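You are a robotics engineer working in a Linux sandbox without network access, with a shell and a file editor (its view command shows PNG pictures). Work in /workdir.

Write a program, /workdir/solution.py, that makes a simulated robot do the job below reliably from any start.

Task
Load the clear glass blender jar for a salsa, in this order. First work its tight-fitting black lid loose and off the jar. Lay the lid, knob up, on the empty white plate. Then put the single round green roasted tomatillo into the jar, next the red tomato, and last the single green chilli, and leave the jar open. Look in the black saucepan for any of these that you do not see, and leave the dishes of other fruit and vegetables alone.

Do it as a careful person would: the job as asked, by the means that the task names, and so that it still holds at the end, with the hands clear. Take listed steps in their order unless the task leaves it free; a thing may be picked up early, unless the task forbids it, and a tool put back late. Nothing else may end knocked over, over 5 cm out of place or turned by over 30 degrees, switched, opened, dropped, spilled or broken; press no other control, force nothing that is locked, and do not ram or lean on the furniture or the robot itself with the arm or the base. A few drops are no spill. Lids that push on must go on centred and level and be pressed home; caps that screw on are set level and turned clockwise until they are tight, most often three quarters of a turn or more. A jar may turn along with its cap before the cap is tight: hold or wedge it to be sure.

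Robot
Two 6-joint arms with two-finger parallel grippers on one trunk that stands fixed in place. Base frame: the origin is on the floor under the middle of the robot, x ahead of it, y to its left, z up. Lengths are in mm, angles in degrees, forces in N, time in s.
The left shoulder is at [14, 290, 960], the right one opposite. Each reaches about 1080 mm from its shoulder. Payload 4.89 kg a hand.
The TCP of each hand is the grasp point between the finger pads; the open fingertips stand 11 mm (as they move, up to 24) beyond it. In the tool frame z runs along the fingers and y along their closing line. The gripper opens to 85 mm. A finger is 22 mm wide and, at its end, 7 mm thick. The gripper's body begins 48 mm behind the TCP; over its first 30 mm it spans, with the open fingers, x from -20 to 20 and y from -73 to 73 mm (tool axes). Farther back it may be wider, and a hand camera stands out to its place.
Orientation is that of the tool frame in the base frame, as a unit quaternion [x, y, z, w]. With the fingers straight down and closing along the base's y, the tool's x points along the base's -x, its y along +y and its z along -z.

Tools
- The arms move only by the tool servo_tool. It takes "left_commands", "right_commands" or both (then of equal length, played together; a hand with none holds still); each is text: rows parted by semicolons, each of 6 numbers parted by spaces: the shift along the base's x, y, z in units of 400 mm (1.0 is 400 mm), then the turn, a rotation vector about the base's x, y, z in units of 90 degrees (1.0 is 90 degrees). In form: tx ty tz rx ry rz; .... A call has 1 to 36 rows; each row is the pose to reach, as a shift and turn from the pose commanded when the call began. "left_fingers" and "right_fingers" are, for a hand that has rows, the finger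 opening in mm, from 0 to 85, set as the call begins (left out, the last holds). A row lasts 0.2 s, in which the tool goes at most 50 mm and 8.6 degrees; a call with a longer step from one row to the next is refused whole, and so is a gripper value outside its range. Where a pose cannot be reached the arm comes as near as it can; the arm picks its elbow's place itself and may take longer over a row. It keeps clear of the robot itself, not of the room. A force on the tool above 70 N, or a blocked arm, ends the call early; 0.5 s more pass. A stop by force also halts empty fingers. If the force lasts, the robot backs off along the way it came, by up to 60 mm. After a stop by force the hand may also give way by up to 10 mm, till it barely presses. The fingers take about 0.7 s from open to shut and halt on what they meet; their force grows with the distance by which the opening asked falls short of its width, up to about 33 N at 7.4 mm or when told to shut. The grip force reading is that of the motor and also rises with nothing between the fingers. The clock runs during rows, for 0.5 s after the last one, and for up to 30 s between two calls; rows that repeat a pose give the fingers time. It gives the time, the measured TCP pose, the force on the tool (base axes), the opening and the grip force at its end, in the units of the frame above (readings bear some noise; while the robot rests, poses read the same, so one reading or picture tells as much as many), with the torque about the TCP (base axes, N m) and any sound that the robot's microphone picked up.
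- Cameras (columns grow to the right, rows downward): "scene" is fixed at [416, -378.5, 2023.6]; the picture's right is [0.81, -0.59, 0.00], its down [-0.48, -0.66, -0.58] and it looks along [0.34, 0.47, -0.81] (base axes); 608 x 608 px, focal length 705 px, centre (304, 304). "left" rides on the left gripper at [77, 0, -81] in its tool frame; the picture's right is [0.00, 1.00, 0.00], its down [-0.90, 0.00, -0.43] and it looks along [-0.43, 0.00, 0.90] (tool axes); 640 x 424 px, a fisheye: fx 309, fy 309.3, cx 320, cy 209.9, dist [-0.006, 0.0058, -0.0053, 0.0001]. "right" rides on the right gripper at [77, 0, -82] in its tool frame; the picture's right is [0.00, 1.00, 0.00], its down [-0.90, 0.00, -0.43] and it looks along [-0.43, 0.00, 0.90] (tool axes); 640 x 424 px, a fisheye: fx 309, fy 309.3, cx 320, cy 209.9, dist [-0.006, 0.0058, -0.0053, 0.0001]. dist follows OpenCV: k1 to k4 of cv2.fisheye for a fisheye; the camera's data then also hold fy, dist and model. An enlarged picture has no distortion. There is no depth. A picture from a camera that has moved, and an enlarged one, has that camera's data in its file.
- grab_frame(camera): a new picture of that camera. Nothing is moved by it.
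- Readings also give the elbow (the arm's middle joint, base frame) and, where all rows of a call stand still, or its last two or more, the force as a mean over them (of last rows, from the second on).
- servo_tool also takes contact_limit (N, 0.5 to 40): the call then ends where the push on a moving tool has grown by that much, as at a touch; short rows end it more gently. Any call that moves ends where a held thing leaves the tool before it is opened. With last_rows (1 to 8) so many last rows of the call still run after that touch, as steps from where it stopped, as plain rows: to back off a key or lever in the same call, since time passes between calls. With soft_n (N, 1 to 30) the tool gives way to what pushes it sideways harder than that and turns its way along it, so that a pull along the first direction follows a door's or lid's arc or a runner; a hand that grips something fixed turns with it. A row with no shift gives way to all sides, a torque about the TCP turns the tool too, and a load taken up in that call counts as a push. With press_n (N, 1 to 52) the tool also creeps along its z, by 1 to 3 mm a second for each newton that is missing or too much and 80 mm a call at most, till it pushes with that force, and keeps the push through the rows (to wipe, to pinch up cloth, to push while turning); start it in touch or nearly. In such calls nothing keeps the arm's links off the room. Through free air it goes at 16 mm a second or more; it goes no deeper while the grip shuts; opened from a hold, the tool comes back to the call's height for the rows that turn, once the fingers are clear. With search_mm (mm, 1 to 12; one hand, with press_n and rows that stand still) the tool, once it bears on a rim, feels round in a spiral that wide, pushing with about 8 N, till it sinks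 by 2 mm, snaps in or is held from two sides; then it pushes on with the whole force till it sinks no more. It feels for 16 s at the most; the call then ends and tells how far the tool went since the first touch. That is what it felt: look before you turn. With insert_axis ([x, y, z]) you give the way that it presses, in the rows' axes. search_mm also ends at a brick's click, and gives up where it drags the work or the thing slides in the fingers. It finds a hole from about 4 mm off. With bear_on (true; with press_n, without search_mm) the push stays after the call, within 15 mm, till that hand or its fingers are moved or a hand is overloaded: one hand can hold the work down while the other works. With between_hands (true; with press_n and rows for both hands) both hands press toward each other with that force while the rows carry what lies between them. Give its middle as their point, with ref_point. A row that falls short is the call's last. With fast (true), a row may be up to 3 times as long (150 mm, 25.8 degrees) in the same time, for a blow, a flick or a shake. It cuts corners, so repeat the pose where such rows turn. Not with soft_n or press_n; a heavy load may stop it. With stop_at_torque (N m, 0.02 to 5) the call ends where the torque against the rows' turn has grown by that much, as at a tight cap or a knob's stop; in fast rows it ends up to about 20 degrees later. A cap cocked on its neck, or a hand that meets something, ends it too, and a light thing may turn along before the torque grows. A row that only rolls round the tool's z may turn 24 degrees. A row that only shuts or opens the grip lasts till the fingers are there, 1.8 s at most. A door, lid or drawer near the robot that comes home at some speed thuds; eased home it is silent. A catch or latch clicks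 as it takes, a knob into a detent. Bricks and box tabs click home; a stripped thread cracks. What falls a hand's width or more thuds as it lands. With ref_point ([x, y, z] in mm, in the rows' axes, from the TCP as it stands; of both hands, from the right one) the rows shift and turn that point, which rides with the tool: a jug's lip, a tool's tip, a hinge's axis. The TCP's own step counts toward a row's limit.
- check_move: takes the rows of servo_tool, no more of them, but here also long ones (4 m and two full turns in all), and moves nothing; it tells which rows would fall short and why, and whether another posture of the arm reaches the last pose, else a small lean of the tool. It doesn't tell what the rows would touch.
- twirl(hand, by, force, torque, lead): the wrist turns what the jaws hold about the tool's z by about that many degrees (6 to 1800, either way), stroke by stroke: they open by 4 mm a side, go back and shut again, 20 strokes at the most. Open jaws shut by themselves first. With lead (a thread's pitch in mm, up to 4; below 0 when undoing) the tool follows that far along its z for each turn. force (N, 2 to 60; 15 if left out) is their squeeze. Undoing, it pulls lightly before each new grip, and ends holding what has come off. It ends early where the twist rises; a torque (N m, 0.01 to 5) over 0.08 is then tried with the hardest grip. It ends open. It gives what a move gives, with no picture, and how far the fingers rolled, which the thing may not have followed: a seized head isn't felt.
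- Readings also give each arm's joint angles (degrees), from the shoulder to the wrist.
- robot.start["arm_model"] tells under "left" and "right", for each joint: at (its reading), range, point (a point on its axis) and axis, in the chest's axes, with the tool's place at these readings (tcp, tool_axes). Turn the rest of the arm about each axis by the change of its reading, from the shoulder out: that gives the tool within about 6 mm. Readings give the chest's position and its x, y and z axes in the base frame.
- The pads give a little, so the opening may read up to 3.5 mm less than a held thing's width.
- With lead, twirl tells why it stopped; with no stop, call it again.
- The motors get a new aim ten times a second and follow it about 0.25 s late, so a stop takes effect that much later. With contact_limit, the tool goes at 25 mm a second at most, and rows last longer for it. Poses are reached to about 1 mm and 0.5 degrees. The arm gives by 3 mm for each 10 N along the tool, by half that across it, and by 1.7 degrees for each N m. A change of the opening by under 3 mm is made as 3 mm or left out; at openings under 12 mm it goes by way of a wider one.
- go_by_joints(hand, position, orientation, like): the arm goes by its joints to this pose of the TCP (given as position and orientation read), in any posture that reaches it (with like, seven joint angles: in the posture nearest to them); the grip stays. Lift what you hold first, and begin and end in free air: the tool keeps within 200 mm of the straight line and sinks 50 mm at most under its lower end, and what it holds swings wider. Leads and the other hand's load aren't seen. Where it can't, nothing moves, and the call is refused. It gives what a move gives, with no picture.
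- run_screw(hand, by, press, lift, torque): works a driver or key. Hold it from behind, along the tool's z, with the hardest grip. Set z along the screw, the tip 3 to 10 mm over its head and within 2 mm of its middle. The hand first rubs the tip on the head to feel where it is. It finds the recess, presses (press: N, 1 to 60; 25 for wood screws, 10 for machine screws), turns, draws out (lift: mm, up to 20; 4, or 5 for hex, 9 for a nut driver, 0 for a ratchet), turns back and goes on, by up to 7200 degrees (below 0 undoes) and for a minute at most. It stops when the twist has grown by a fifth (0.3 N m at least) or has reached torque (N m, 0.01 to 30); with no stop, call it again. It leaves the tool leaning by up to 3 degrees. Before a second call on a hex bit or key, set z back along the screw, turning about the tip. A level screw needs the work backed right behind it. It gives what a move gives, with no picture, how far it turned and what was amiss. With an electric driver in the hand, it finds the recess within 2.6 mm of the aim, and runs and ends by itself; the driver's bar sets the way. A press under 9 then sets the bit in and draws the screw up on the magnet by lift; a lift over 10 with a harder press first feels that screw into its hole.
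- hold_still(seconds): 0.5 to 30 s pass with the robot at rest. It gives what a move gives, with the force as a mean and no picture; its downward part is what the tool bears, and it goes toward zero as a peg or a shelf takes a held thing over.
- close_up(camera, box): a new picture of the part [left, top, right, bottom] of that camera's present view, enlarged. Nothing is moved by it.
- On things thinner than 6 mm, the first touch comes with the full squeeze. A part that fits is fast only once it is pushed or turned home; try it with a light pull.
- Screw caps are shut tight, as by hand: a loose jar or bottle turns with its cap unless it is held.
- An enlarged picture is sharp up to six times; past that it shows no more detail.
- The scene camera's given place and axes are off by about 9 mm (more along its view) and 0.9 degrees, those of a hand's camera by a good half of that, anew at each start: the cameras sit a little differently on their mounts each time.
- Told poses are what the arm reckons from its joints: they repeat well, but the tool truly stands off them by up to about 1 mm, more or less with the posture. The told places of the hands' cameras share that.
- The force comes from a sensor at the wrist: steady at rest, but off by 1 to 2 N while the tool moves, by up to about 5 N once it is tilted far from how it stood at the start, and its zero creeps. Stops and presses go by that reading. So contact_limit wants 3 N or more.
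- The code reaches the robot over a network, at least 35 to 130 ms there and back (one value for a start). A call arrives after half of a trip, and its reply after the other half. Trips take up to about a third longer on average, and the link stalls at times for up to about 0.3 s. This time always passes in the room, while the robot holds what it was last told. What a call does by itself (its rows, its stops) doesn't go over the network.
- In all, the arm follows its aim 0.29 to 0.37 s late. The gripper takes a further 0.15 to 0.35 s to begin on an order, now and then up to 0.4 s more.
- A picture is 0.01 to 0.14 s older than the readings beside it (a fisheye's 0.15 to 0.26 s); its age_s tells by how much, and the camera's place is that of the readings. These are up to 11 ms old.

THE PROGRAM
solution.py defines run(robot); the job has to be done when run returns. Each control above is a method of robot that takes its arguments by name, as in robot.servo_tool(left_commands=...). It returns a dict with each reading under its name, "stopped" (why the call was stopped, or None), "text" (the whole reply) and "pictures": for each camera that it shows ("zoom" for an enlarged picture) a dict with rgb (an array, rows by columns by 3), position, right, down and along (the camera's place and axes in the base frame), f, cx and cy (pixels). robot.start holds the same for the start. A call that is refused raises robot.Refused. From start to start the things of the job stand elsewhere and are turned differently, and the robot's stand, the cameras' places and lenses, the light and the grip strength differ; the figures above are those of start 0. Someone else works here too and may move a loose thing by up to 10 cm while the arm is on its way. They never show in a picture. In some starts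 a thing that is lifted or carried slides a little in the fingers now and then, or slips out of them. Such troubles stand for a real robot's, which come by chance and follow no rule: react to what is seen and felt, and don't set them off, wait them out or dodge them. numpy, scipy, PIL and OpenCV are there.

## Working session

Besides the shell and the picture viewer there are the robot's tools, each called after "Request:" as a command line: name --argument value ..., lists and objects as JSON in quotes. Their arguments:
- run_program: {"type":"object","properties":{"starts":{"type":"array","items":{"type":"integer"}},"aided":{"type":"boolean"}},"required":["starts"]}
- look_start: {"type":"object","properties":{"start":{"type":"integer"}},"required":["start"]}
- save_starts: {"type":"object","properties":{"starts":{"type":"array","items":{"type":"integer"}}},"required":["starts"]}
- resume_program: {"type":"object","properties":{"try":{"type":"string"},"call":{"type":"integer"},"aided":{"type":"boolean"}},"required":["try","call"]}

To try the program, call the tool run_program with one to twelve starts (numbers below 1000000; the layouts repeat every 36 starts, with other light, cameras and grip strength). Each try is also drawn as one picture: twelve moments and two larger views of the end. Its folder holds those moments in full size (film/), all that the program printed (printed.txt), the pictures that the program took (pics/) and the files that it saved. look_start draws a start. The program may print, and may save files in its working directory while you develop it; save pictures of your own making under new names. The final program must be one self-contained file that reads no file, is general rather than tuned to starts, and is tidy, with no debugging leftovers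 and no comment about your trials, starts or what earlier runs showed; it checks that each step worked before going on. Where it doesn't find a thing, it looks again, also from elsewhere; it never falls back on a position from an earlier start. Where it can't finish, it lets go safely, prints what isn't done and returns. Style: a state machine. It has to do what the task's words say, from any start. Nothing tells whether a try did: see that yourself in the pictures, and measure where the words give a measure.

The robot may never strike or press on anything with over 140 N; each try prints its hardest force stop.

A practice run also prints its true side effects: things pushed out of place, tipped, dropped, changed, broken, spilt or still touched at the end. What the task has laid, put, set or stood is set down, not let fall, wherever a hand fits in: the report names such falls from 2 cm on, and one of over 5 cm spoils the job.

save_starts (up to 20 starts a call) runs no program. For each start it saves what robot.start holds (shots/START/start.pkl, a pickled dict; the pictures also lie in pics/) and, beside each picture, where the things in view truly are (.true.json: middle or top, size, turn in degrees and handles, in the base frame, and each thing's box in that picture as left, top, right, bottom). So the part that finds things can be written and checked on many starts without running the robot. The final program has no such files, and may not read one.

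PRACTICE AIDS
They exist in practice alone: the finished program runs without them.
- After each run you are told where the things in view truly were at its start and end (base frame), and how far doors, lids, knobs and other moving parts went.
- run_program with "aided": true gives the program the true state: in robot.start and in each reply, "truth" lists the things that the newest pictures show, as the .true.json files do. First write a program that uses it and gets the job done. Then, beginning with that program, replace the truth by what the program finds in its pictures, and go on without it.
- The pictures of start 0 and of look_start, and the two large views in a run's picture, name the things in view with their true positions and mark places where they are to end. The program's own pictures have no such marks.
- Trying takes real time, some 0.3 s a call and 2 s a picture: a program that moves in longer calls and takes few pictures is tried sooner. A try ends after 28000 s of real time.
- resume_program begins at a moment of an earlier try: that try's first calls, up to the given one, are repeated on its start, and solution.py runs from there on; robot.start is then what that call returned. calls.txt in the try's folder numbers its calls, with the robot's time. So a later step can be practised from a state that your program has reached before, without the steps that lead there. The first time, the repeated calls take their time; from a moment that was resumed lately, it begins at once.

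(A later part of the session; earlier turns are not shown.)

```bash
cd /workdir && cat src/e_see.py
```

```text
# ---------------------------------------------------------------- pictures

# A tone weighs the logarithms of red, green and blue, so that a clear step across an edge comes to about 1.
LIGHT = np.array([1.0, 1.0, 1.0])
COOL = np.array([-12.0, 0.0, 12.0])
BLURS = (0.8, 1.5, 3.0, 6.0)
NEAR = 300.0  # what is seen from farther off than this counts for less


@dataclass
class Edge:
    """Part of the outline of a thing, for each of many guesses of its place."""
    points: np.ndarray
    outward: np.ndarray     # unit vectors across the edge and across the line of sight
    weight: np.ndarray
    tones: tuple            # the inside exceeds the outside in at least one of them


@dataclass
class Camera:
    """What is peculiar to a hand's camera."""
    mount_error: tuple = (0.0, 0.0, 0.0)  # how far it sits off its told place, in its own axes
    aim_error: tuple = (0.0, 0.0)         # how many pixels off the picture's middle its told line of sight lies
    cast: tuple = (0.0, 0.0, 0.0)         # the logarithms of the colour that it gives the counter


class View:
    """A picture from a hand's camera."""

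    def __init__(self, picture, camera):
        self.rgb = picture["rgb"].astype(np.float32)
        self.logs = [np.log(cv2.GaussianBlur(self.rgb, (0, 0), blur) + 12.0) - np.float32(camera.cast)
                     for blur in BLURS]
        self.focal = np.array([picture["f"], picture["fy"]])
        self.centre = np.array([picture["cx"], picture["cy"]]) + camera.aim_error
        self.dist = np.r_[picture["dist"][::-1], 1.0]
        self.axes = np.array([picture["right"], picture["down"], picture["along"]], float)
        self.place = picture["position"] + camera.mount_error @ self.axes
        height, width = self.rgb.shape[:2]
        rows, columns = np.mgrid[:height, :width]
        self.offsets = (np.stack([columns, rows], -1) - self.centre) / self.focal
        self.clear = (norm(self.offsets) < 1.02).astype(np.float32)

    def project(self, points):
        local = (points - self.place) @ self.axes.T
        aside = np.maximum(np.hypot(local[..., 0], local[..., 1]), 1e-6)
        angle = np.arctan2(aside, local[..., 2])
        angle *= np.polyval(self.dist, np.minimum(angle, 1.3) ** 2)
        return self.centre + self.focal * local[..., :2] * (angle / aside)[..., None]

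    def cover(self, middles, radii):
        """A picture that is 1 where these spheres are."""
        offsets = self.offsets[2::4, 2::4]
        angle = norm(offsets)[..., None]
        rays = np.concatenate([offsets * np.sinc(angle / np.pi), np.cos(angle)], -1) @ self.axes
        to = middles - self.place
        apart = norm(to) > radii + 20.0
        covered = (rays @ to[apart].T > np.sqrt(dot(to, to)[apart] - radii[apart] ** 2)).any(-1)
        return cv2.resize(covered.astype(np.float32), self.clear.shape[::-1])

    def hide(self, middles, radii):
        self.clear *= 1.0 - self.cover(middles, radii)

    @staticmethod
    def sample(image, pixels):
        flat = pixels.reshape(-1, 2).astype(np.float32)
        values = cv2.remap(image, np.resize(flat, (len(flat) // 4096 + 1, 4096, 2)), None, cv2.INTER_LINEAR)
        return values.reshape(-1, *image.shape[2:])[:len(flat)].reshape(pixels.shape[:-1] + image.shape[2:])

    def sees(self, points):
        return self.sample(self.clear, self.project(points)) > 0.99

    def colour(self, points):
        """Logarithms of red, green and blue where the points are."""
        return self.sample(self.logs[1], self.project(points))

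    def steps(self, edge, slack):
        """How clear a step there is within `slack` of each point of an edge, and the points' weights."""
        distance = norm(edge.points - self.place)
        pixel = distance[..., None] / self.focal[0]
        reach = np.maximum(slack, 1.2 * pixel)
        logs = self.logs[np.searchsorted(BLURS[1:], 0.8 * np.median(reach / pixel))]
        inside, outside = (self.project(edge.points + side * reach * edge.outward) for side in (-1.0, 1.0))
        seen = np.minimum(self.sample(self.clear, inside), self.sample(self.clear, outside)) > 0.99
        step = (self.sample(logs, inside) - self.sample(logs, outside)) @ np.transpose(edge.tones)
        return np.tanh(step.max(-1)), seen * edge.weight * np.minimum(NEAR / distance, 1.0)


# ---------------------------------------------------------------- fitting outlines to pictures

def across(view, points, tangent, outward):
    normal = unit(np.cross(tangent, points - view.place))
    return normal * np.sign(dot(normal, outward))[..., None]


def ring_edge(view, middles, radius, weight, tones, count=48, face=0):
    """A level circle. With face 1 (-1), only where it bounds the outline of a cylinder whose top (bottom) it is."""
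    outward = heading(np.arange(count) * 360.0 / count)
    points = middles[:, None] + radius * outward
    sight = view.place - points
    used = (dot(sight, outward) > 0.0) != (face * sight[..., 2] > 0.0) if face else np.ones(points.shape[:2])
    return Edge(points, across(view, points, np.cross(UP, outward), outward), used * weight / count, tones)


def side_edges(view, starts, ends, radii, weight, tones, count=10):
    """The two sides of a round bar or cone."""
    axis, length = unit(ends - starts)[:, None], norm(ends - starts)[:, None]
    to_camera = (view.place - starts)[:, None]
    along = dot(to_camera, axis)
    radial = to_camera - along[..., None] * axis
    cos = (radii[0] + (radii[1] - radii[0]) * along / length) / np.maximum(norm(radial), 1e-6)
    side, share = grid([-1, 1], (np.arange(count) + 0.5) / count)
    sin = side * np.sqrt(np.maximum(1.0 - cos ** 2, 0.0))
    outward = cos[..., None] * unit(radial) + sin[..., None] * np.cross(axis, unit(radial))
    rise = length[..., None] * axis + (radii[1] - radii[0]) * outward
    points = starts[:, None] + radii[0] * outward + share[:, None] * rise
    return Edge(points, across(view, points, rise, outward), (np.abs(sin) > 0.2) * weight / (2 * count), tones)


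def oval_edge(view, middles, yaws, size, weight, tones, count=28):
    """The outline of an ellipsoid that lies level."""
    sight = unit(middles - view.place)
    right = unit(np.cross(view.axes[1], sight))
    circle = heading(np.arange(count) * 360.0 / count)[:, :2] @ np.stack([right, np.cross(sight, right)], 1)
    half = yawed(yaws) * np.asarray(size) / 2
    stretched = circle @ half
    points = middles[:, None] + unit(stretched) @ np.swapaxes(half, 1, 2)
    return Edge(points, circle, norm(np.roll(points, 1, 1) - points) * weight / (np.pi * np.mean(size)), tones)


def match(views, outline, guesses, slack):
    """How well the outline at each guess matches the views: near 1 if it is wholly seen and all its edges are clear."""
    scores = []
    for first in range(0, len(guesses), 1000):
        total, seen = 0.0, 0.2
        for view in views:
            for edge in outline(view, guesses[first:first + 1000]):
                steps, weights = view.steps(edge, slack)
                total, seen = total + dot(steps, weights), seen + weights.sum(-1)
        scores.append(total / seen)
    return np.concatenate(scores)


def fit(views, outline, guesses, spacing, slack, near=None):
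    """The best match (its parameters and score), refined from the best of the guesses, which lie `spacing` apart.

    A thing that was last seen at `near` has to match a little better anywhere else.
    """
    def rate(guesses, slack):
        away = 0.0 if near is None else norm(guesses[:, :2] - near[:2])
        return match(views, outline, guesses, slack) - 0.05 * np.minimum(away / 40.0, 1.0)

    spacing = np.asarray(spacing, float)
    if not len(guesses):
        return None, 0.0
    scores, picks = rate(guesses, slack), []
    for _ in range(6):
        picks.append(guesses[np.argmax(scores)])
        scores[(np.abs(guesses - picks[-1]) <= 2.5 * spacing + 1e-6).all(-1)] = -np.inf
    picks = np.array(picks)
    nudges = np.stack(grid(*([-2, -1, 0, 1, 2] if step else [0] for step in spacing)), -1) * spacing
    for shrink in (0.5, 0.25, 0.12, 0.06):
        guesses = picks[:, None] + shrink * nudges
        scores = rate(guesses.reshape(-1, len(spacing)), max(shrink, 0.25) * slack).reshape(len(picks), -1)
        order = np.argsort(-scores.max(-1))[:max(len(picks) // 2, 1)]
        picks = guesses[order, scores[order].argmax(-1)]
    return picks[0], scores.max()


def places(low, high, z, step):
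    """Guesses all over a level rectangle."""
    return np.stack(grid(np.arange(low[0], high[0], step), np.arange(low[1], high[1], step), [z]), -1)


def places_about(point, reach, step):
    return places(point - reach, point + reach + 1.0, point[2], step)


# ---------------------------------------------------------------- the things' outlines

# Edges of an open finger in the tool frame: start, end, the way from their dark side to their light one, point count.
PAD_EDGES = (((-10.2, 42.1, 8.0), (-10.2, 42.1, -26.9), (0, -1, 0), 12),
             ((-10.2, 42.1, 8.0), (10.2, 42.1, 8.0), (0, 0, 1), 10),
             ((10.2, 44.6, 8.0), (10.2, 44.6, -26.9), (0, 1, 0), 12),
             ((10.2, 49.8, 0.0), (10.2, 49.8, -26.9), (0, -1, 0), 8),
             ((10.2, 42.1, 8.0), (10.2, 49.8, 8.0), (0, 0, 1), 5),
             ((10.2, 44.6, -26.9), (10.2, 49.8, -26.9), (0, 0, 1), 5))


def pad_outline(view, mount_errors):
    """The hand's own open fingers, as its camera would see them if it sat so far off its told place."""
    points, tangents, outward = [], [], []
    for mirror in ((1, 1, 1), (1, -1, 1)):
        for *edge, count in PAD_EDGES:
            start, end, lighter = np.array(edge) * mirror
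            points += list(np.linspace(start, end, 2 * count + 1)[1::2] - CAMERA_PLACE)
            tangents += [end - start] * count
            outward += [lighter] * count
    points, tangents, outward = (np.array(a) @ CAMERA_AXES.T @ view.axes for a in (points, tangents, outward))
    points = view.place + points - mount_errors[:, None] @ view.axes
    return [Edge(points, across(view, points, tangents, outward), np.full(len(tangents), 1 / len(tangents)), (-LIGHT,))]


def lid_outline(view, knobs):
    dark, white = (-LIGHT, COOL), (LIGHT,)
    return [ring_edge(view, knobs - 19.3 * UP, LID_R - 3.0, 0.7, dark, face=1),
            ring_edge(view, knobs - 29.5 * UP, LID_R - 0.7, 0.7, dark, face=-1),
            ring_edge(view, knobs + 4.0 * UP, KNOB_R - 0.4, 0.3, white, 20, 1),
            ring_edge(view, knobs - 4.0 * UP, KNOB_R - 0.4, 0.3, white, 20, -1)]


def body_outline(view, feet):
    return [side_edges(view, feet + 70.0 * UP, feet + 222.0 * UP, (56.5, 70.5), 0.5, (COOL,), 16),
            side_edges(view, feet + 3.0 * UP, feet + 30.0 * UP, (48.0, 48.0), 0.15, (-LIGHT, COOL), 4),
            ring_edge(view, feet + 2.0 * UP, COLLAR_R - 1.0, 0.5, (-LIGHT, COOL), 32, -1),
            ring_edge(view, feet + 30.0 * UP, COLLAR_R - 0.5, 0.5, (LIGHT,), 32, -1)]


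def open_jar_outline(view, feet):
    rim = feet + (RIM_Z + 1.0 - COUNTER_Z) * UP
    from_above = norm((feet - view.place)[:, :2])[:, None] < RIM_R + 25.0
    return body_outline(view, feet) + [ring_edge(view, rim, RIM_R - 0.5, 0.6, (COOL,), 64, 1),
                                       ring_edge(view, rim, RIM_R - 4.5, 0.2, (-COOL,), 48, -1),
                                       ring_edge(view, feet + 30.0 * UP, 42.5, 0.5 * from_above, (-1.5 * LIGHT,), 32)]


def shut_jar_outline(view, feet):
    return body_outline(view, feet) + lid_outline(view, feet + (KNOB_Z - COUNTER_Z) * UP)


def handle_outline(view, guesses):
    """For guesses of the jar's foot and the handle's bearing."""
    corners = [guesses[:, :3] + out * heading(guesses[:, 3]) + (z - COUNTER_Z) * UP for out, z in HANDLE_CORNERS]
    return [side_edges(view, a, b, (8.0, 8.0), weight, (COOL, 2.0 * LIGHT), count)
            for a, b, weight, count in zip(corners, corners[1:], (0.2, 0.6, 0.2), (4, 12, 4))]


def plate_outline(view, middles):
    return [ring_edge(view, middles + 18.5 * UP, PLATE_R, 1.0, (COOL, 2.0 * LIGHT))]


def pan_outline(view, middles):
    return [ring_edge(view, middles + (PAN_Z - PAN_FLOOR_Z) * UP, PAN_R - 1.0, 1.0, (COOL, 2 * LIGHT, -2 * LIGHT), 64)]


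def border_edge(view, starts, run, outward, tones, count=30):
    points = starts[:, None] + np.linspace(0.0, 1.0, count)[:, None] * run
    return Edge(points, across(view, points, run, outward), np.full(count, 1.0 / count), tones)


def worktop_outline(view, corners):
    """For guesses of the corner where the counter's front meets the stove."""
    ahead, left = np.eye(3)[:2]
    return [border_edge(view, corners + 60.0 * left, 600.0 * left, -ahead, (LIGHT,)),
            border_edge(view, corners + (90.0, -38.0, 20.0), 450.0 * ahead, left, (-LIGHT,)),
            border_edge(view, corners + (50.0, -60.0, 20.0), -400.0 * left, -ahead, (-LIGHT,))]


# ---------------------------------------------------------------- finding the things

MOVED = 120.0  # how far from its last known place a thing is looked for in a single near view


def search_area(world, near, z, step):
    if near is not None:
        return places_about(at_height(near, z), MOVED, step)
    return places(world.corner + (20.0, -520.0, 0.0), world.corner + (560.0, 1020.0, 0.0), z, step)


def good(found, least):
    return found[0] if found[1] >= least else None


def find_again(find, views, world, before):
    """Look for a thing about its last known place, and then everywhere."""
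    place = None if before is None else find(views, world, before)
    return find(views, world) if place is None else place


def find_mount_error(views):
    guesses = np.stack(grid(*[np.arange(-18.0, 18.1, 1.5)] * 3), -1)
    return good(fit(views, pad_outline, guesses, (1.5, 1.5, 1.5), 1.2), 0.15)


def find_aim_error(views):
    """For two views from one place, rolled against each other: the shift of both pictures that makes them agree."""
    rays = np.stack(grid(*[np.linspace(-0.6, 0.6, 70)] * 2, [1.0]), -1) @ views[0].axes
    points = views[0].place + 600.0 * unit(rays)
    points = points[views[0].sees(points) & views[1].sees(points)]
    guesses = np.stack(grid(*[np.arange(-12.0, 12.1, 0.5)] * 2), -1)
    details = (np.tanh(10.0 * (view.logs[1] - view.logs[2]).mean(-1)) for view in views)
    a, b = (unit(view.sample(d, view.project(points) + guesses[:, None])) for view, d in zip(views, details))
    return good((guesses[np.argmax(dot(a, b))], dot(a, b).max()), 0.4)


def find_corner(views):
    guesses = places((COUNTER_X, -500.0), (900.0, 300.0), COUNTER_Z, 12.0)
    return good(fit(views, worktop_outline, guesses, (12.0, 12.0, 0.0), 12.0), 0.3)


def find_cast(views, corner):
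    counter = places(corner + 20.0, corner + (400.0, 800.0, 0.0), COUNTER_Z, 15.0)
    return np.median(np.vstack([view.colour(counter[view.sees(counter)]) for view in views]), 0)


def find_pan(views, world, near=None):
    guesses = search_area(world, near, PAN_FLOOR_Z, 6.0)
    guesses = guesses[guesses[:, 1] < world.corner[1] - 60.0]
    return good(fit(views, pan_outline, guesses, (6.0, 6.0, 0.0), 6.0, near), 0.42)


def find_plate(views, world, near=None):
    guesses = search_area(world, near, COUNTER_Z, 10.0)
    guesses = guesses[guesses[:, 1] > world.corner[1] + 50.0]
    return good(fit(views, plate_outline, guesses, (10.0, 10.0, 0.0), 10.0, near), 0.33)


def find_jar(views, world, near=None):
    guesses = search_area(world, near, COUNTER_Z, 7.0)
    outline = shut_jar_outline if world.lid_is_on else open_jar_outline
    return good(fit(views, outline, guesses[guesses[:, 1] > world.corner[1]], (7.0, 7.0, 0.0), 7.0, near), 0.23)


def find_knob(views, world, near=None):
    """The lid's knob, on the jar or lying knob up anywhere on the worktop."""
    guesses = search_area(world, near, KNOB_Z, 7.0)
    lying = np.c_[guesses[:, :2], world.ground(guesses) + LID_HEIGHT]
    if near is None:
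        guesses = np.vstack([guesses[guesses[:, 1] > world.corner[1]], lying])
    elif near[2] < RIM_Z:
        guesses = lying
    return good(fit(views, lid_outline, guesses, (7.0, 7.0, 0.0), 7.0, near), 0.35)


def find_handle(views, world):
    guesses = np.c_[np.tile(world.jar, (120, 1)), np.arange(-180.0, 180.0, 3.0)]
    found = good(fit(views, handle_outline, guesses, (0.0, 0.0, 0.0, 3.0), 6.0), 0.25)
    return None if found is None else wrap(found[3])


def has_colour(kind, logs):
    """Whether these colours could be the ingredient's."""
    red, yellow = logs[..., 0] - logs[..., 1], logs[..., 1] - logs[..., 2]
    return (kind.reds[0] < red) & (red < kind.reds[1]) & (kind.yellows[0] < yellow) & (yellow < kind.yellows[1])


def colour_share(kind, view, middles):
    """How much of the picture round each point has the ingredient's colour."""
    ball = np.stack(grid(*[[-0.17 * kind.width, 0.17 * kind.width]] * 3), -1)
    points = middles[:, None] + np.vstack([ball, 0.3 * kind.width * np.eye(3), -0.3 * kind.width * np.eye(3)])
    return (view.sees(points) & has_colour(kind, view.colour(points))).mean(-1)


def is_masked(view, world, spots):
    """Whether clutter or the jar's contents are seen in the place of these spots."""
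    sight = spots + np.linspace(0.0, 0.6, 25)[:, None, None] * (view.place - spots)
    gaps = [post_distance(sight, middle, radius - 12.0, top) for middle, radius, top in world.clutter]
    gaps.append(post_distance(sight, world.jar, COLLAR_R - 4.0, COLLAR_Z if world.lid_is_on else CONTENTS_Z))
    return np.min(gaps, (0, 1)) < 0.0


def find_item(kind, views, world, near=None):
    """An ingredient that lies outside the jar."""
    spots = search_area(world, near, 0.0, 5.0)
    spots[:, 2] = world.ground(spots) + kind.height / 2
    for other in world.without(kind).items.values():
        spots = spots[other.distance(spots) > 0.4 * kind.width]
    yaws, size = np.arange(0.0, 180.0, 20.0 if kind.is_long else 180.0), (kind.length, kind.width, kind.height)

    def outline(view, guesses):
        return [oval_edge(view, guesses[:, :3], guesses[:, 3], size, 1.0, (np.array(kind.tone),))]

    best = None, 0.0
    for view in views:
        likely = spots[has_colour(kind, view.colour(spots))]
        likely = likely[colour_share(kind, view, likely) > 0.55]
        likely = likely[~is_masked(view, world, likely)]
        guesses = np.c_[np.repeat(likely, len(yaws), 0), np.tile(yaws, len(likely))]
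        found, score = fit([view], outline, guesses, (5.0, 5.0, 0.0, 20.0 * kind.is_long), 7.0, near)
        if score > best[1] and colour_share(kind, view, found[None, :3])[0] > 0.45:
            best = found, score
    found = good(best, 0.4)
    return None if found is None else Item(kind, found[:3], found[3])


def is_in_jar(kind, view, world):
    """For a view down through the jar's mouth."""
    spots = np.vstack([places_about(at_height(world.jar, z), 42.0, 4.0) for z in (COLLAR_Z + 20.0, CONTENTS_Z - 15.0)])
    spots = spots[norm(spots[:, :2] - world.jar[:2]) < 42.0]
    return colour_share(kind, view, spots).max() > 0.55


def stands_out(view, counter):
    """A picture that is 1 where something else than the bare counter (these points) is shown."""
    change = view.logs[1] - np.median(view.colour(counter[view.sees(counter)]), 0)
    light = change.mean(-1)
    mask = (norm(change - light[..., None]) > 0.15) | (light < -0.75) | (np.hypot(*np.gradient(light)) > 0.04)
    mask = cv2.morphologyEx(mask.astype(np.uint8), cv2.MORPH_CLOSE, np.ones((7, 7)))
    _, patches, sizes, _ = cv2.connectedComponentsWithStats(1 - mask)
    return np.maximum(mask, sizes[patches, cv2.CC_STAT_AREA] < 1500).astype(np.float32)


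def find_clutter(views, world, step=5.0):
    """The unknown things on the counter: upright cylinders that fill the places which no view shows to be empty."""
    xs, ys = np.arange(20.0, 600.0, step), np.arange(20.0, 900.0, step)
    feet = world.corner + np.stack(grid(xs, ys, [0.0]), -1)
    points = feet + np.array([8.0, 22.0, 40.0, 65.0, 95.0])[:, None, None] * UP
    filled, witnesses = np.ones(points.shape[:2], bool), 0
    for view in views:
        seen = view.sees(points) & (view.sample(view.cover(*jar_spheres(world.jar)), view.project(points)) < 0.5)
        if seen.any():
            filled &= ~seen | (view.sample(stands_out(view, feet), view.project(points)) > 0.5)
            witnesses = witnesses + seen
    is_unknown = world.gap(points[0], "counter", "stove", "clutter") > 12.0
    filled = (is_unknown & ((filled & (witnesses >= 2)).mean(0) > 0.7)).reshape(len(xs), len(ys))
    radii = step * cv2.distanceTransform(filled.astype(np.uint8), cv2.DIST_L2, 5).ravel().clip(0.0, 12.0)
    posts = []
    while radii.max() > 22.0:
        middle, radius = feet[np.argmax(radii)], radii.max()
        posts.append((middle, radius, CLUTTER_Z))
        radii[norm(feet - middle) < radius] = 0.0
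    return posts
```

```bash
cd /workdir && cat src/c_world.py src/d_plan.py
```

```text
# ---------------------------------------------------------------- what is known about the room

@dataclass
class Item:
    """An ingredient where it lies."""
    kind: Kind
    middle: np.ndarray
    yaw: float = 0.0

    def core(self):
        half = heading(self.yaw) * (self.kind.length - self.kind.width) / 2
        return self.middle - half, self.middle + half

    def distance(self, points):
        return segment_distance(points, *self.core()) - self.kind.width / 2

    def spheres(self):
        return np.c_[np.linspace(*self.core(), 3), np.full(3, self.kind.width / 2)]


def lid_spheres(knob):
    rings = [knob + radius * heading(np.arange(0.0, 360.0, step)) - 29.0 * UP for radius, step in ((66, 18), (35, 60))]
    return np.c_[np.vstack(rings), np.full(26, 12.0)]


def jar_spheres(jar):
    return jar + np.linspace(20.0, 250.0, 8)[:, None] * UP, np.linspace(55.0, 80.0, 8)


@dataclass
class World:
    jar: np.ndarray = None      # a point of the jar's axis
    handle: float = None        # the bearing of its handle
    knob: np.ndarray = None     # the middle of the lid's knob, None while the lid is held
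    plate: np.ndarray = None
    pan: np.ndarray = None
    corner: np.ndarray = None   # where the counter's front meets the stove, which lies at smaller y
    items: dict = field(default_factory=dict)
    clutter: list = field(default_factory=list)  # upright cylinders: (middle, radius, top)
    failed: list = field(default_factory=list)   # the reaches with which a step has gone wrong

    @property
    def lid_is_on(self):
        return self.knob is not None and self.knob[2] > RIM_Z

    @property
    def lid_is_laid(self):
        return (self.knob is not None and self.plate is not None and not self.lid_is_on
                and norm(self.knob[:2] - self.plate[:2]) < PLATE_R - LID_R)

    def without(self, kind):
        return replace(self, items={k: item for k, item in self.items.items() if k != kind})

    def with_jar_at(self, jar):
        return replace(self, jar=jar, knob=at_height(jar, KNOB_Z) if self.lid_is_on else self.knob)

    def gap(self, points, *but):
        """The distance from points to the nearest thing, leaving out those named."""
        return np.min([distance() for name, distance in self.distances(points).items() if name not in but], 0)

    def has_room_to_slide(self, shift):
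        """Whether the jar would stay on the counter and clear of other things."""
        around = heading(np.arange(0.0, 360.0, 15.0))
        toward_handle = around if self.handle is None else heading(np.array([self.handle]))
        hull = [radius * around + height * UP for radius, height in ((COLLAR_R, 12.0), (60.0, 90.0), (LID_R, 240.0))]
        hull += [(out + HANDLE_HALF) * toward_handle + (z - COUNTER_Z) * UP for out, z in HANDLE_CORNERS]
        way = np.linspace(self.jar, self.jar + shift, 8)[:, None] + np.vstack(hull)
        room = self.gap(way, "counter", "jar", "handle", "lid", "knob").min(-1)
        stays_on_top = (self.jar + shift)[0] >= min(self.corner[0] + COLLAR_R + 10.0, self.jar[0])
        return stays_on_top and room.min() >= min(15.0, room[0] - 1.0)

    def ground(self, points):
        """The height of what things at these places lie on."""
        height = np.where(points[..., 1] < self.corner[1] - STOVE_RIM, GRATE_Z, COUNTER_Z)
        for middle, radius, floor in ((self.pan, PAN_R, PAN_FLOOR_Z), (self.plate, PLATE_R - 10.0, PLATE_WELL_Z)):
            if middle is not None:
                height = np.where(norm(points[..., :2] - middle[:2]) < radius, floor, height)
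        return height

    def distances(self, points):
        """Functions, by the obstacle's name, that give the distance from these points to it."""
        x, y, z = points[..., 0], points[..., 1], points[..., 2]
        parts = {"counter": lambda: np.maximum(z - COUNTER_Z, COUNTER_X - x),
                 "cupboard": lambda: np.maximum(CUPBOARD_X - x, CUPBOARD_Z - z)}
        if self.corner is not None:
            beside = y - self.corner[1]
            parts["stove"] = lambda: np.maximum(np.minimum(np.maximum(z - STOVE_Z, beside),
                                                           np.maximum(z - GRATE_Z, beside + STOVE_RIM)), COUNTER_X - x)
        if self.jar is not None:
            parts["jar"] = lambda: self.jar_distance(points)
            parts["handle"] = lambda: self.handle_distance(points)
        if self.knob is not None:
            parts["lid"] = lambda: np.maximum(post_distance(points, self.knob, LID_R, self.knob[2] - KNOB_Z + LID_Z),
                                              self.knob[2] - LID_HEIGHT - z)
            parts["knob"] = lambda: np.maximum(post_distance(points, self.knob, KNOB_R, self.knob[2] + 5.0),
                                               self.knob[2] - LID_HEIGHT - z)
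        if self.plate is not None:
            parts["plate"] = lambda: post_distance(points, self.plate, PLATE_R, PLATE_Z)
        if self.pan is not None:
            parts["pan"] = lambda: segment_distance(profile(points, self.pan), (PAN_FLOOR_R, PAN_FLOOR_Z),
                                                    (PAN_R - 2.0, PAN_Z - 2.0)) - 2.5
        if self.clutter:
            parts["clutter"] = lambda: np.min([post_distance(points, *post) for post in self.clutter], 0)
        for kind, item in self.items.items():
            parts[kind.name] = lambda item=item: item.distance(points)
        return parts

    def jar_distance(self, points):
        half = JAR_WALL / 2
        return segment_distance(profile(points, self.jar), (COLLAR_R + 1.0 - half, COUNTER_Z),
                                (RIM_R - half, RIM_Z - half)) - half

    def handle_distance(self, points):
        """While the handle's bearing is unknown, it counts as standing all round the jar."""
        flat, aside = profile(points, self.jar), 0.0
        if self.handle is not None:
            offset = points - self.jar
            flat = np.stack([offset @ heading(self.handle), points[..., 2]], -1)
            aside = offset @ heading(self.handle + 90.0)
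        gaps = [segment_distance(flat, a, b) for a, b in zip(HANDLE_CORNERS, HANDLE_CORNERS[1:])]
        return np.hypot(np.min(gaps, 0), aside) - HANDLE_HALF


ARM_GAP = 12.0      # extra room between the two arms
OWN_GAP = 24.0      # the room that a hand needs to its own forearm
TOUCH = np.inf      # the allowance for an obstacle that may be touched
PAD_EASE = 12.0     # the pads may come this much nearer to the worktop than to things whose places are measured


@dataclass
class Space:
    """The room that one arm has, with its fingers at one opening and, perhaps, a load."""
    world: World
    hand: str
    opening: float
    other: tuple = None         # the other arm's spheres
    load: np.ndarray = None
    allow: dict = field(default_factory=dict)  # by an obstacle's name, how much nearer it may be approached

    def allowing(self, **allow):
        return replace(self, allow={**self.allow, **allow})

    def doubt(self, positions, frames):
        """A cost for each pose that is like those with which steps have gone wrong."""
        return sum(6.0 * ((norm(positions - reach.position) < 50.0) & (turn_between(frames, reach.frame) < 24.0))
                   for reach in self.world.failed if reach.hand == self.hand)

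    def clearance(self, joints):
        """The least gap to any obstacle, for each row of joint angles; very low where they are out of range."""
        result = np.full(len(joints), -1e3)
        usable = np.flatnonzero(within_range(joints))
        for first in range(0, len(usable), 400):
            rows = usable[first:first + 400]
            middles, radii = body_spheres(self.hand, joints[rows], self.opening, self.load)
            ease = PAD_EASE * (radii < 4.0)
            gaps = [distance() + self.allow.get(name, 0.0) + (ease if name in ("counter", "stove") else 0.0)
                    for name, distance in self.world.distances(middles).items() if self.allow.get(name) != TOUCH]
            if self.other is not None:
                gaps.append(sphere_distance(middles, *self.other) - ARM_GAP)
            own = sphere_distance(middles[:, HAND_SPHERES], middles[:, FOREARM_SPHERES], radii[FOREARM_SPHERES])
            own = (own - radii[HAND_SPHERES]).min(-1) - OWN_GAP  # it rests on the joints alone, so a little is plenty
            result[rows] = np.minimum((np.min(gaps, 0) - radii).min(-1), 4.0 * own)
        return result

    def along(self, positions, frames, shifts):
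        """For each pose, the least clearance while the tool is moved by each of the shifts in turn."""
        least, before = np.full(len(positions), np.inf), None
        for shift in shifts:
            joints = joints_for(self.hand, positions + shift, frames)
            if before is not None:
                least[~(np.abs(joints - before).max(-1) < 60.0)] = -1e3
            alive = least > -5.0
            least[alive] = np.minimum(least[alive], self.clearance(joints[alive]))
            before = joints
        return least


# ---------------------------------------------------------------- choosing poses and ways

ROUND = np.arange(0.0, 360.0, 5.0)
RELEASE_GAP = 14.0


@dataclass
class Reach:
    """A tool pose, and the way (a shift) from it to the pose from which it is approached."""
    hand: str
    position: np.ndarray
    frame: np.ndarray
    way_out: np.ndarray
    score: float

    @property
    def before(self):
        return self.position + self.way_out


def score_of(reach):
    return -np.inf if reach is None else reach.score


def reach_ease(joints):
    """Up to 0 for postures that are well within the arm's ranges, lower near their ends."""
    slack = np.minimum(joints - JOINT_LOW, JOINT_HIGH - joints)
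    return np.nan_to_num((np.minimum(slack - (10, 10, 14, 10, 12, 10), 0.0) * (1, 1, 0.6, 1, 0.5, 0.4)).sum(-1),
                         nan=-1e3)


def best_reach(space, positions, frames, ways_out, merit, least, plenty, now=None):
    """Of many poses, the one with the best sum of merit, clearance (from least to plenty) and ease, or None."""
    joints = joints_for(space.hand, positions, frames)
    merit = merit + reach_ease(joints) - space.doubt(positions, frames)
    if now is not None:
        merit = merit - 0.025 * np.nan_to_num(np.abs(joints - now)).max(-1)
    order = np.flatnonzero(within_range(joints))
    order = order[np.argsort(-merit[order])]
    ways_out = np.broadcast_to(ways_out, positions.shape)
    best = None
    for first in range(0, len(order), 250):
        rows = order[first:first + 250]
        if best is not None and merit[rows[0]] + plenty <= best.score:
            break
        room = space.along(positions[rows], frames[rows], [ways_out[rows] * s for s in (0, 0.2, 0.45, 0.7, 1)])
        score = np.where(room >= least, merit[rows] + np.minimum(room, plenty), -np.inf)
        top = np.argmax(score)
        if np.isfinite(score[top]) and (best is None or score[top] > best.score):
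            row = rows[top]
            best = Reach(space.hand, positions[row], frames[row], ways_out[row], score[top])
    return best


def frames_toward(hand, point, pitches, rolls, spread=80, step=10):
    """Tool frames that head roughly from the arm toward a point, with their pitch."""
    ahead = bearing(point - arm_base(hand))
    yaw, pitch, roll = grid(ahead + np.arange(-spread, spread + 1, step), pitches, rolls)
    return tool_frames(yaw, pitch, roll), pitch


def pinch_positions(middle, frames, width, floor, gap):
    """TCP positions that put a thing's middle between the pads, raised till the fingertips clear its floor."""
    positions = middle - frames[..., 2] * (fingertip(width) - 14.0)
    lowest = positions[:, 2] + (frames[:, 2, :] @ pad_corners(width).T).min(-1)
    return positions + np.maximum(floor + gap - lowest, 0.0)[:, None] * UP


def spread_for(kind):
    """The opening with which an ingredient is approached."""
    return max(kind.width + 23.0, 56.0)


def plan_pick(space, item, now=None):
    """The best way to pinch an ingredient across its waist."""
    kind = item.kind
    space = replace(space, opening=spread_for(kind)).allowing(**{kind.name: 6.0})
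    frames, pitch = frames_toward(space.hand, item.middle, np.arange(25, 101, 5), np.arange(-180, 180, 5), 90, 7.5)
    closing = frames[..., 1]
    slope = np.degrees(np.arcsin(np.abs(closing[:, 2])))
    askew = np.degrees(np.arcsin(np.abs(unit(closing * (1, 1, 0)) @ heading(item.yaw)))) * kind.is_long
    keep = (slope < 0.55 * kind.height) & (askew < (42.0 if kind is CHILLI else 22.0))
    frames, pitch, slope, askew = frames[keep], pitch[keep], slope[keep], askew[keep]
    positions = pinch_positions(item.middle, frames, kind.width, item.middle[2] - kind.height / 2, 3.0)
    merit = -0.04 * slope ** 2 - 0.015 * askew ** 2 - 0.08 * np.abs(pitch - 85.0)
    options = []
    for way_out, bonus in ((-90.0 * frames[..., 2], 0.0), (75.0 * UP, -3.0)):
        hidden = is_hidden(space.world, positions + way_out + frames @ CAMERA_PLACE, item.middle)
        options.append(best_reach(space, positions, frames, way_out, merit + bonus - 8.0 * hidden, 3.0, 14.0, now))
    return max(options, key=score_of)


def is_hidden(world, cameras, point):
    """Whether the pan's wall stands between each camera and the point."""
    if world.pan is None:
        return np.zeros(len(cameras), bool)
    sight = point + np.linspace(0.12, 0.8, 18)[:, None, None] * (cameras - point)
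    return world.distances(sight)["pan"]().min(0) < 14.0


def plan_drop(space, kind, held, now=None):
    """The best pose, as deep as the hand fits, from which an ingredient (at `held` in the tool frame) is let go."""
    jar = space.world.jar
    frames, _ = frames_toward(space.hand, jar, np.arange(15, 91, 7.5), np.arange(-180, 180, 15), 60, 15)
    frames = frames[np.abs(frames[:, 2, 1]) < 0.3]
    room = RIM_R - JAR_WALL - kind.length / 2 - 8.0
    index, height, short = grid(np.arange(len(frames)), RIM_Z + np.array([-70, -55, -40, -25, -10, 5, 20, 35]),
                                np.array([0.0, 0.5, 1.0]) * min(room, 30.0))
    frames = frames[index.astype(int)]
    toward_arm = unit((arm_base(space.hand) - jar) * (1, 1, 0))
    middles = at_height(jar, 0.0) + height[:, None] * UP + short[:, None] * toward_arm
    ways_out = np.maximum(RIM_Z + kind.height / 2 + 35.0 - height, 25.0)[:, None] * UP
    merit = -0.09 * (height - RIM_Z) - 0.15 * short
    space = replace(space, opening=kind.width + RELEASE_GAP)
    return best_reach(space, middles - frames @ held, frames, ways_out, merit, 7.0, 14.0, now)


def plan_look(space, aim, cameras, merit, now=None):
    """The best pose that has the hand's camera at one of these places and the aim in the clear part of its picture."""
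    frames, _ = frames_toward(space.hand, aim, np.arange(10, 101, 6), [0, 180], 90, 15)
    index, place = (a.astype(int) for a in grid(np.arange(len(frames)), np.arange(len(cameras))))
    frames, cameras = frames[index], cameras[place]
    right, down, along = CAMERA_AXES @ np.einsum("ni,nij->jn", unit(aim - cameras), frames)
    keep = (along > 0.0) & (np.abs(right) < 0.17) & (-0.4 < down) & (down < 0.33)
    positions = cameras - frames @ CAMERA_PLACE
    return best_reach(space, positions[keep], frames[keep], np.zeros(3), merit[place][keep], 16.0, 30.0, now)


def plan_peek(space, now=None):
    """A pose from which the camera looks down through the jar's mouth."""
    jar = space.world.jar
    height, short = grid([110, 140, 170, 200], [0, 20, 40, 60])
    cameras = (at_height(jar, RIM_Z) + height[:, None] * UP
               + short[:, None] * unit((arm_base(space.hand) - jar) * (1, 1, 0)))
    return plan_look(space, at_height(jar, COLLAR_Z), cameras, -0.15 * short - 0.03 * height, now)


def plan_search(space, aim, now=None):
    """A pose from which the camera looks at a spot on the worktop as steeply as it can, past the jar."""
    height, angle, aside = grid([300, 400], ROUND[::6], [0, 120, 240, 360])
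    cameras = aim + height[:, None] * UP + aside[:, None] * heading(angle)
    sight = aim + np.linspace(0.1, 0.9, 12)[:, None, None] * (cameras - aim)
    clear = post_distance(sight, space.world.jar, RIM_R, KNOB_Z).min(0) > 0.0
    return plan_look(space, aim, cameras[clear], -0.05 * aside[clear], now)


def plan_put(space, spots, merit, held, frame, now=None):
    """The best pose that brings the point `held` of the tool to one of the spots, tilted as in the given frame."""
    spot, turn = grid(np.arange(len(spots)), ROUND[::2])
    spot, frames = spot.astype(int), yawed(turn) @ frame
    return best_reach(space, spots[spot] - frames @ held, frames, 60.0 * UP, merit[spot], 2.0, 14.0, now)


@dataclass
class Grips:
    """A few ways to grip something that stands round an upright axis, each at all the bearings in ROUND."""
    positions: np.ndarray
    frames: np.ndarray
    ways_out: np.ndarray
    merit: np.ndarray

    @classmethod
    def about(cls, axis, positions, frames, ways_out, merit):
        turns = yawed(ROUND)
        return cls(axis + np.einsum("aij,kj->kai", turns, positions - axis), turns @ frames[:, None],
                   np.einsum("aij,kj->kai", turns, ways_out), merit[:, None] + 0.0 * ROUND)

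    def rate(self, space, shifts=(0.0,)):
        """Clearance and ease of each grip and of its way in, the least over the given shifts."""
        positions, frames, ways = (a.reshape(-1, *a.shape[2:]) for a in (self.positions, self.frames, self.ways_out))
        room = np.min([space.along(positions + shift, frames, [ways * s for s in (0, 0.3, 0.65, 1)])
                       for shift in shifts], 0)
        ease = np.min([reach_ease(joints_for(space.hand, positions + shift + ways * s, frames))
                       for shift in shifts for s in (0, 1)], 0) - space.doubt(positions, frames)
        return room.reshape(self.merit.shape), ease.reshape(self.merit.shape)

    def scores(self, room, ease):
        return np.where(room >= 5.0, self.merit + np.minimum(room, 14.0) + ease, -np.inf)

    def best(self, hand, scores, now=None):
        if now is not None:
            scores = scores - 0.025 * np.nan_to_num(np.abs(joints_for(hand, self.positions, self.frames) - now)).max(-1)
        top = np.unravel_index(np.argmax(scores), scores.shape)
        if not np.isfinite(scores[top]):
            return None
        return Reach(hand, self.positions[top], self.frames[top], self.ways_out[top], scores[top])


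def knob_grips(knob):
    """Flat grips with the camera below begin farther off and higher, so that the lid is not seen edge on."""
    pitch, roll = grid([30, 40, 50, 60, 70, 80, 90], [0, 180])
    frames = tool_frames(0.0, pitch, roll)
    positions = pinch_positions(knob, frames, 2 * KNOB_R, knob[2] - KNOB_Z + LID_Z, 5.0)
    flat = (np.maximum(50.0 - pitch, 0.0) * (roll == 0))[:, None]
    ways_out = 2.8 * flat * UP - (85.0 + 2.0 * flat) * frames[..., 2]
    return Grips.about(knob, positions, frames, ways_out, -0.2 * (90.0 - pitch))


def handle_grips(jar):
    """Grips on the handle's upright bar; the second index is the handle's bearing."""
    askew, pitch, roll = grid([-12, 0, 12], [8, 18, 30, 42], [0, 180])
    frames = tool_frames(180.0 + askew, pitch, roll)
    bar = at_height(jar + HANDLE_R * heading(0.0), HANDLE_Z)
    merit = -0.3 * np.abs(askew) - 0.1 * np.abs(pitch - 18.0)
    return Grips.about(jar, bar - 6.0 * frames[..., 2], frames, -90.0 * frames[..., 2], merit)


def rim_grips(jar):
    """Grips with one finger inside the jar's wall and one outside it, as deep as the fingers' links allow."""
    yaw, pitch, roll = grid([-90, 90], [35, 43, 52, 62, 75, 90], [0, 180])
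    frames = Rotation.from_euler("y", WALL_LEAN, degrees=True).as_matrix() @ tool_frames(yaw, pitch, roll)
    sin, cos = np.sin(np.radians(pitch))[:, None], np.cos(np.radians(pitch))[:, None]
    wall = at_height(jar + (RIM_R - 3.0) * heading(0.0), RIM_Z)
    positions = (wall + np.maximum(10.0 + 12.0 * cos - 23.0 * sin, -2.0) * UP
                 - np.maximum(24.0 * cos - 11.0 * sin - 3.0, 0.0) * heading(yaw))
    return Grips.about(jar, positions, frames, 24.0 * sin * UP - 32.0 * frames[..., 2], -0.3 * (90.0 - pitch))


def plan_stroke(space, grips, wanted, now=None):
    """A grip from which the jar can be turned as far as may be toward the wanted angle, and how far that is."""
    sense, step = int(np.sign(wanted)), ROUND[1]
    at_start = grips.scores(*grips.rate(space))
    on_the_way = grips.scores(*grips.rate(space.allowing(handle=TOUCH)))
    joints = joints_for(space.hand, grips.positions, grips.frames)
    on_the_way[~(np.abs(joints - np.roll(joints, sense, 1)).max(-1) < 25.0)] = -np.inf
    best, worst = (None, 0.0), at_start
    for count in range(1, int(np.ceil(abs(wanted) / step)) + 1):
        worst = np.minimum(worst, np.roll(on_the_way, -sense * count, 1))
        angle = min(count * step, abs(wanted))
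        reach = grips.best(space.hand, worst + 0.35 * angle + 6.0 * (angle == abs(wanted)), now)
        if score_of(reach) > score_of(best[0]):
            best = reach, sense * angle
    return best


def find_way(start, goal, rules, least_x=None):
    """Joint angles to pass from start to goal, or None.

    Each rule is (space, margin, slope): the way keeps the margin clear in that space, except near an end that has
    less, from where the clearance must grow by the slope.
    """
    hand, ends = rules[0][0].hand, np.array([start, goal])
    end_places = arm_shape(hand, ends)[0]
    ends = np.clip(ends, JOINT_LOW, JOINT_HIGH)
    end_rooms = [space.clearance(ends) for space, _, _ in rules]

    def is_free(joints):
        positions = arm_shape(hand, joints)[0]
        free = np.ones(len(joints), bool) if least_x is None else positions[:, 0] >= least_x
        for (space, margin, slope), room in zip(rules, end_rooms):
            eased = room - 1.5 + slope * norm(positions[free, None] - end_places)
            free[free] = space.clearance(joints[free]) >= np.minimum(margin, eased.min(-1))
        return free

    def edge_is_free(a, b):
        count = int(np.abs(b - a) @ (1, 1, 0.7, 0.4, 0.35, 0.15) / 1.3) + 3
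        joints = a + np.linspace(0, 1, count)[:, None] * (b - a)
        return is_free(joints[2::5]).all() and is_free(joints).all()

    if edge_is_free(*ends):
        return [start, goal]
    rise, back, aside = grid([0, 60, 130, 220, 320], [0, 80, 180, 300], [-100, 0, 100])
    nodes = []
    for share in (0.0, 0.5, 1.0):
        place, frame, _ = arm_shape(hand, ends[0] + share * (ends[1] - ends[0]))
        ahead = bearing(place - arm_base(hand))
        shifts = rise[:, None] * UP - back[:, None] * heading(ahead) + aside[:, None] * heading(ahead + 90.0)
        nodes.append(joints_for(hand, place + shifts, frame))
    nodes = np.vstack(nodes)
    nodes = nodes[within_range(nodes)]
    nodes = np.vstack([ends, nodes[is_free(nodes)]])
    positions = arm_shape(hand, nodes)[0]
    cost = norm(positions[:, None] - positions) + 1.5 * np.abs(nodes[:, None] - nodes).max(-1) + 40.0
    queue, came_from, tested = [(cost[0, 1], 0.0, 0, 0)], {}, 0
    while queue and tested < 1500:
        _, so_far, node, parent = heapq.heappop(queue)
        if node in came_from:
            continue
        tested += 1
        if node != parent and not edge_is_free(nodes[parent], nodes[node]):
            continue
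        came_from[node] = parent
        if node == 1:
            way = [1]
            while way[-1] != 0:
                way.append(came_from[way[-1]])
            return [start] + [nodes[i] for i in way[-2:0:-1]] + [goal]
        for other in range(len(nodes)):
            if other not in came_from:
                length = so_far + cost[node, other]
                heapq.heappush(queue, (length + 1.4 * cost[other, 1] * (other != 1), length, other, node))
    return None
```

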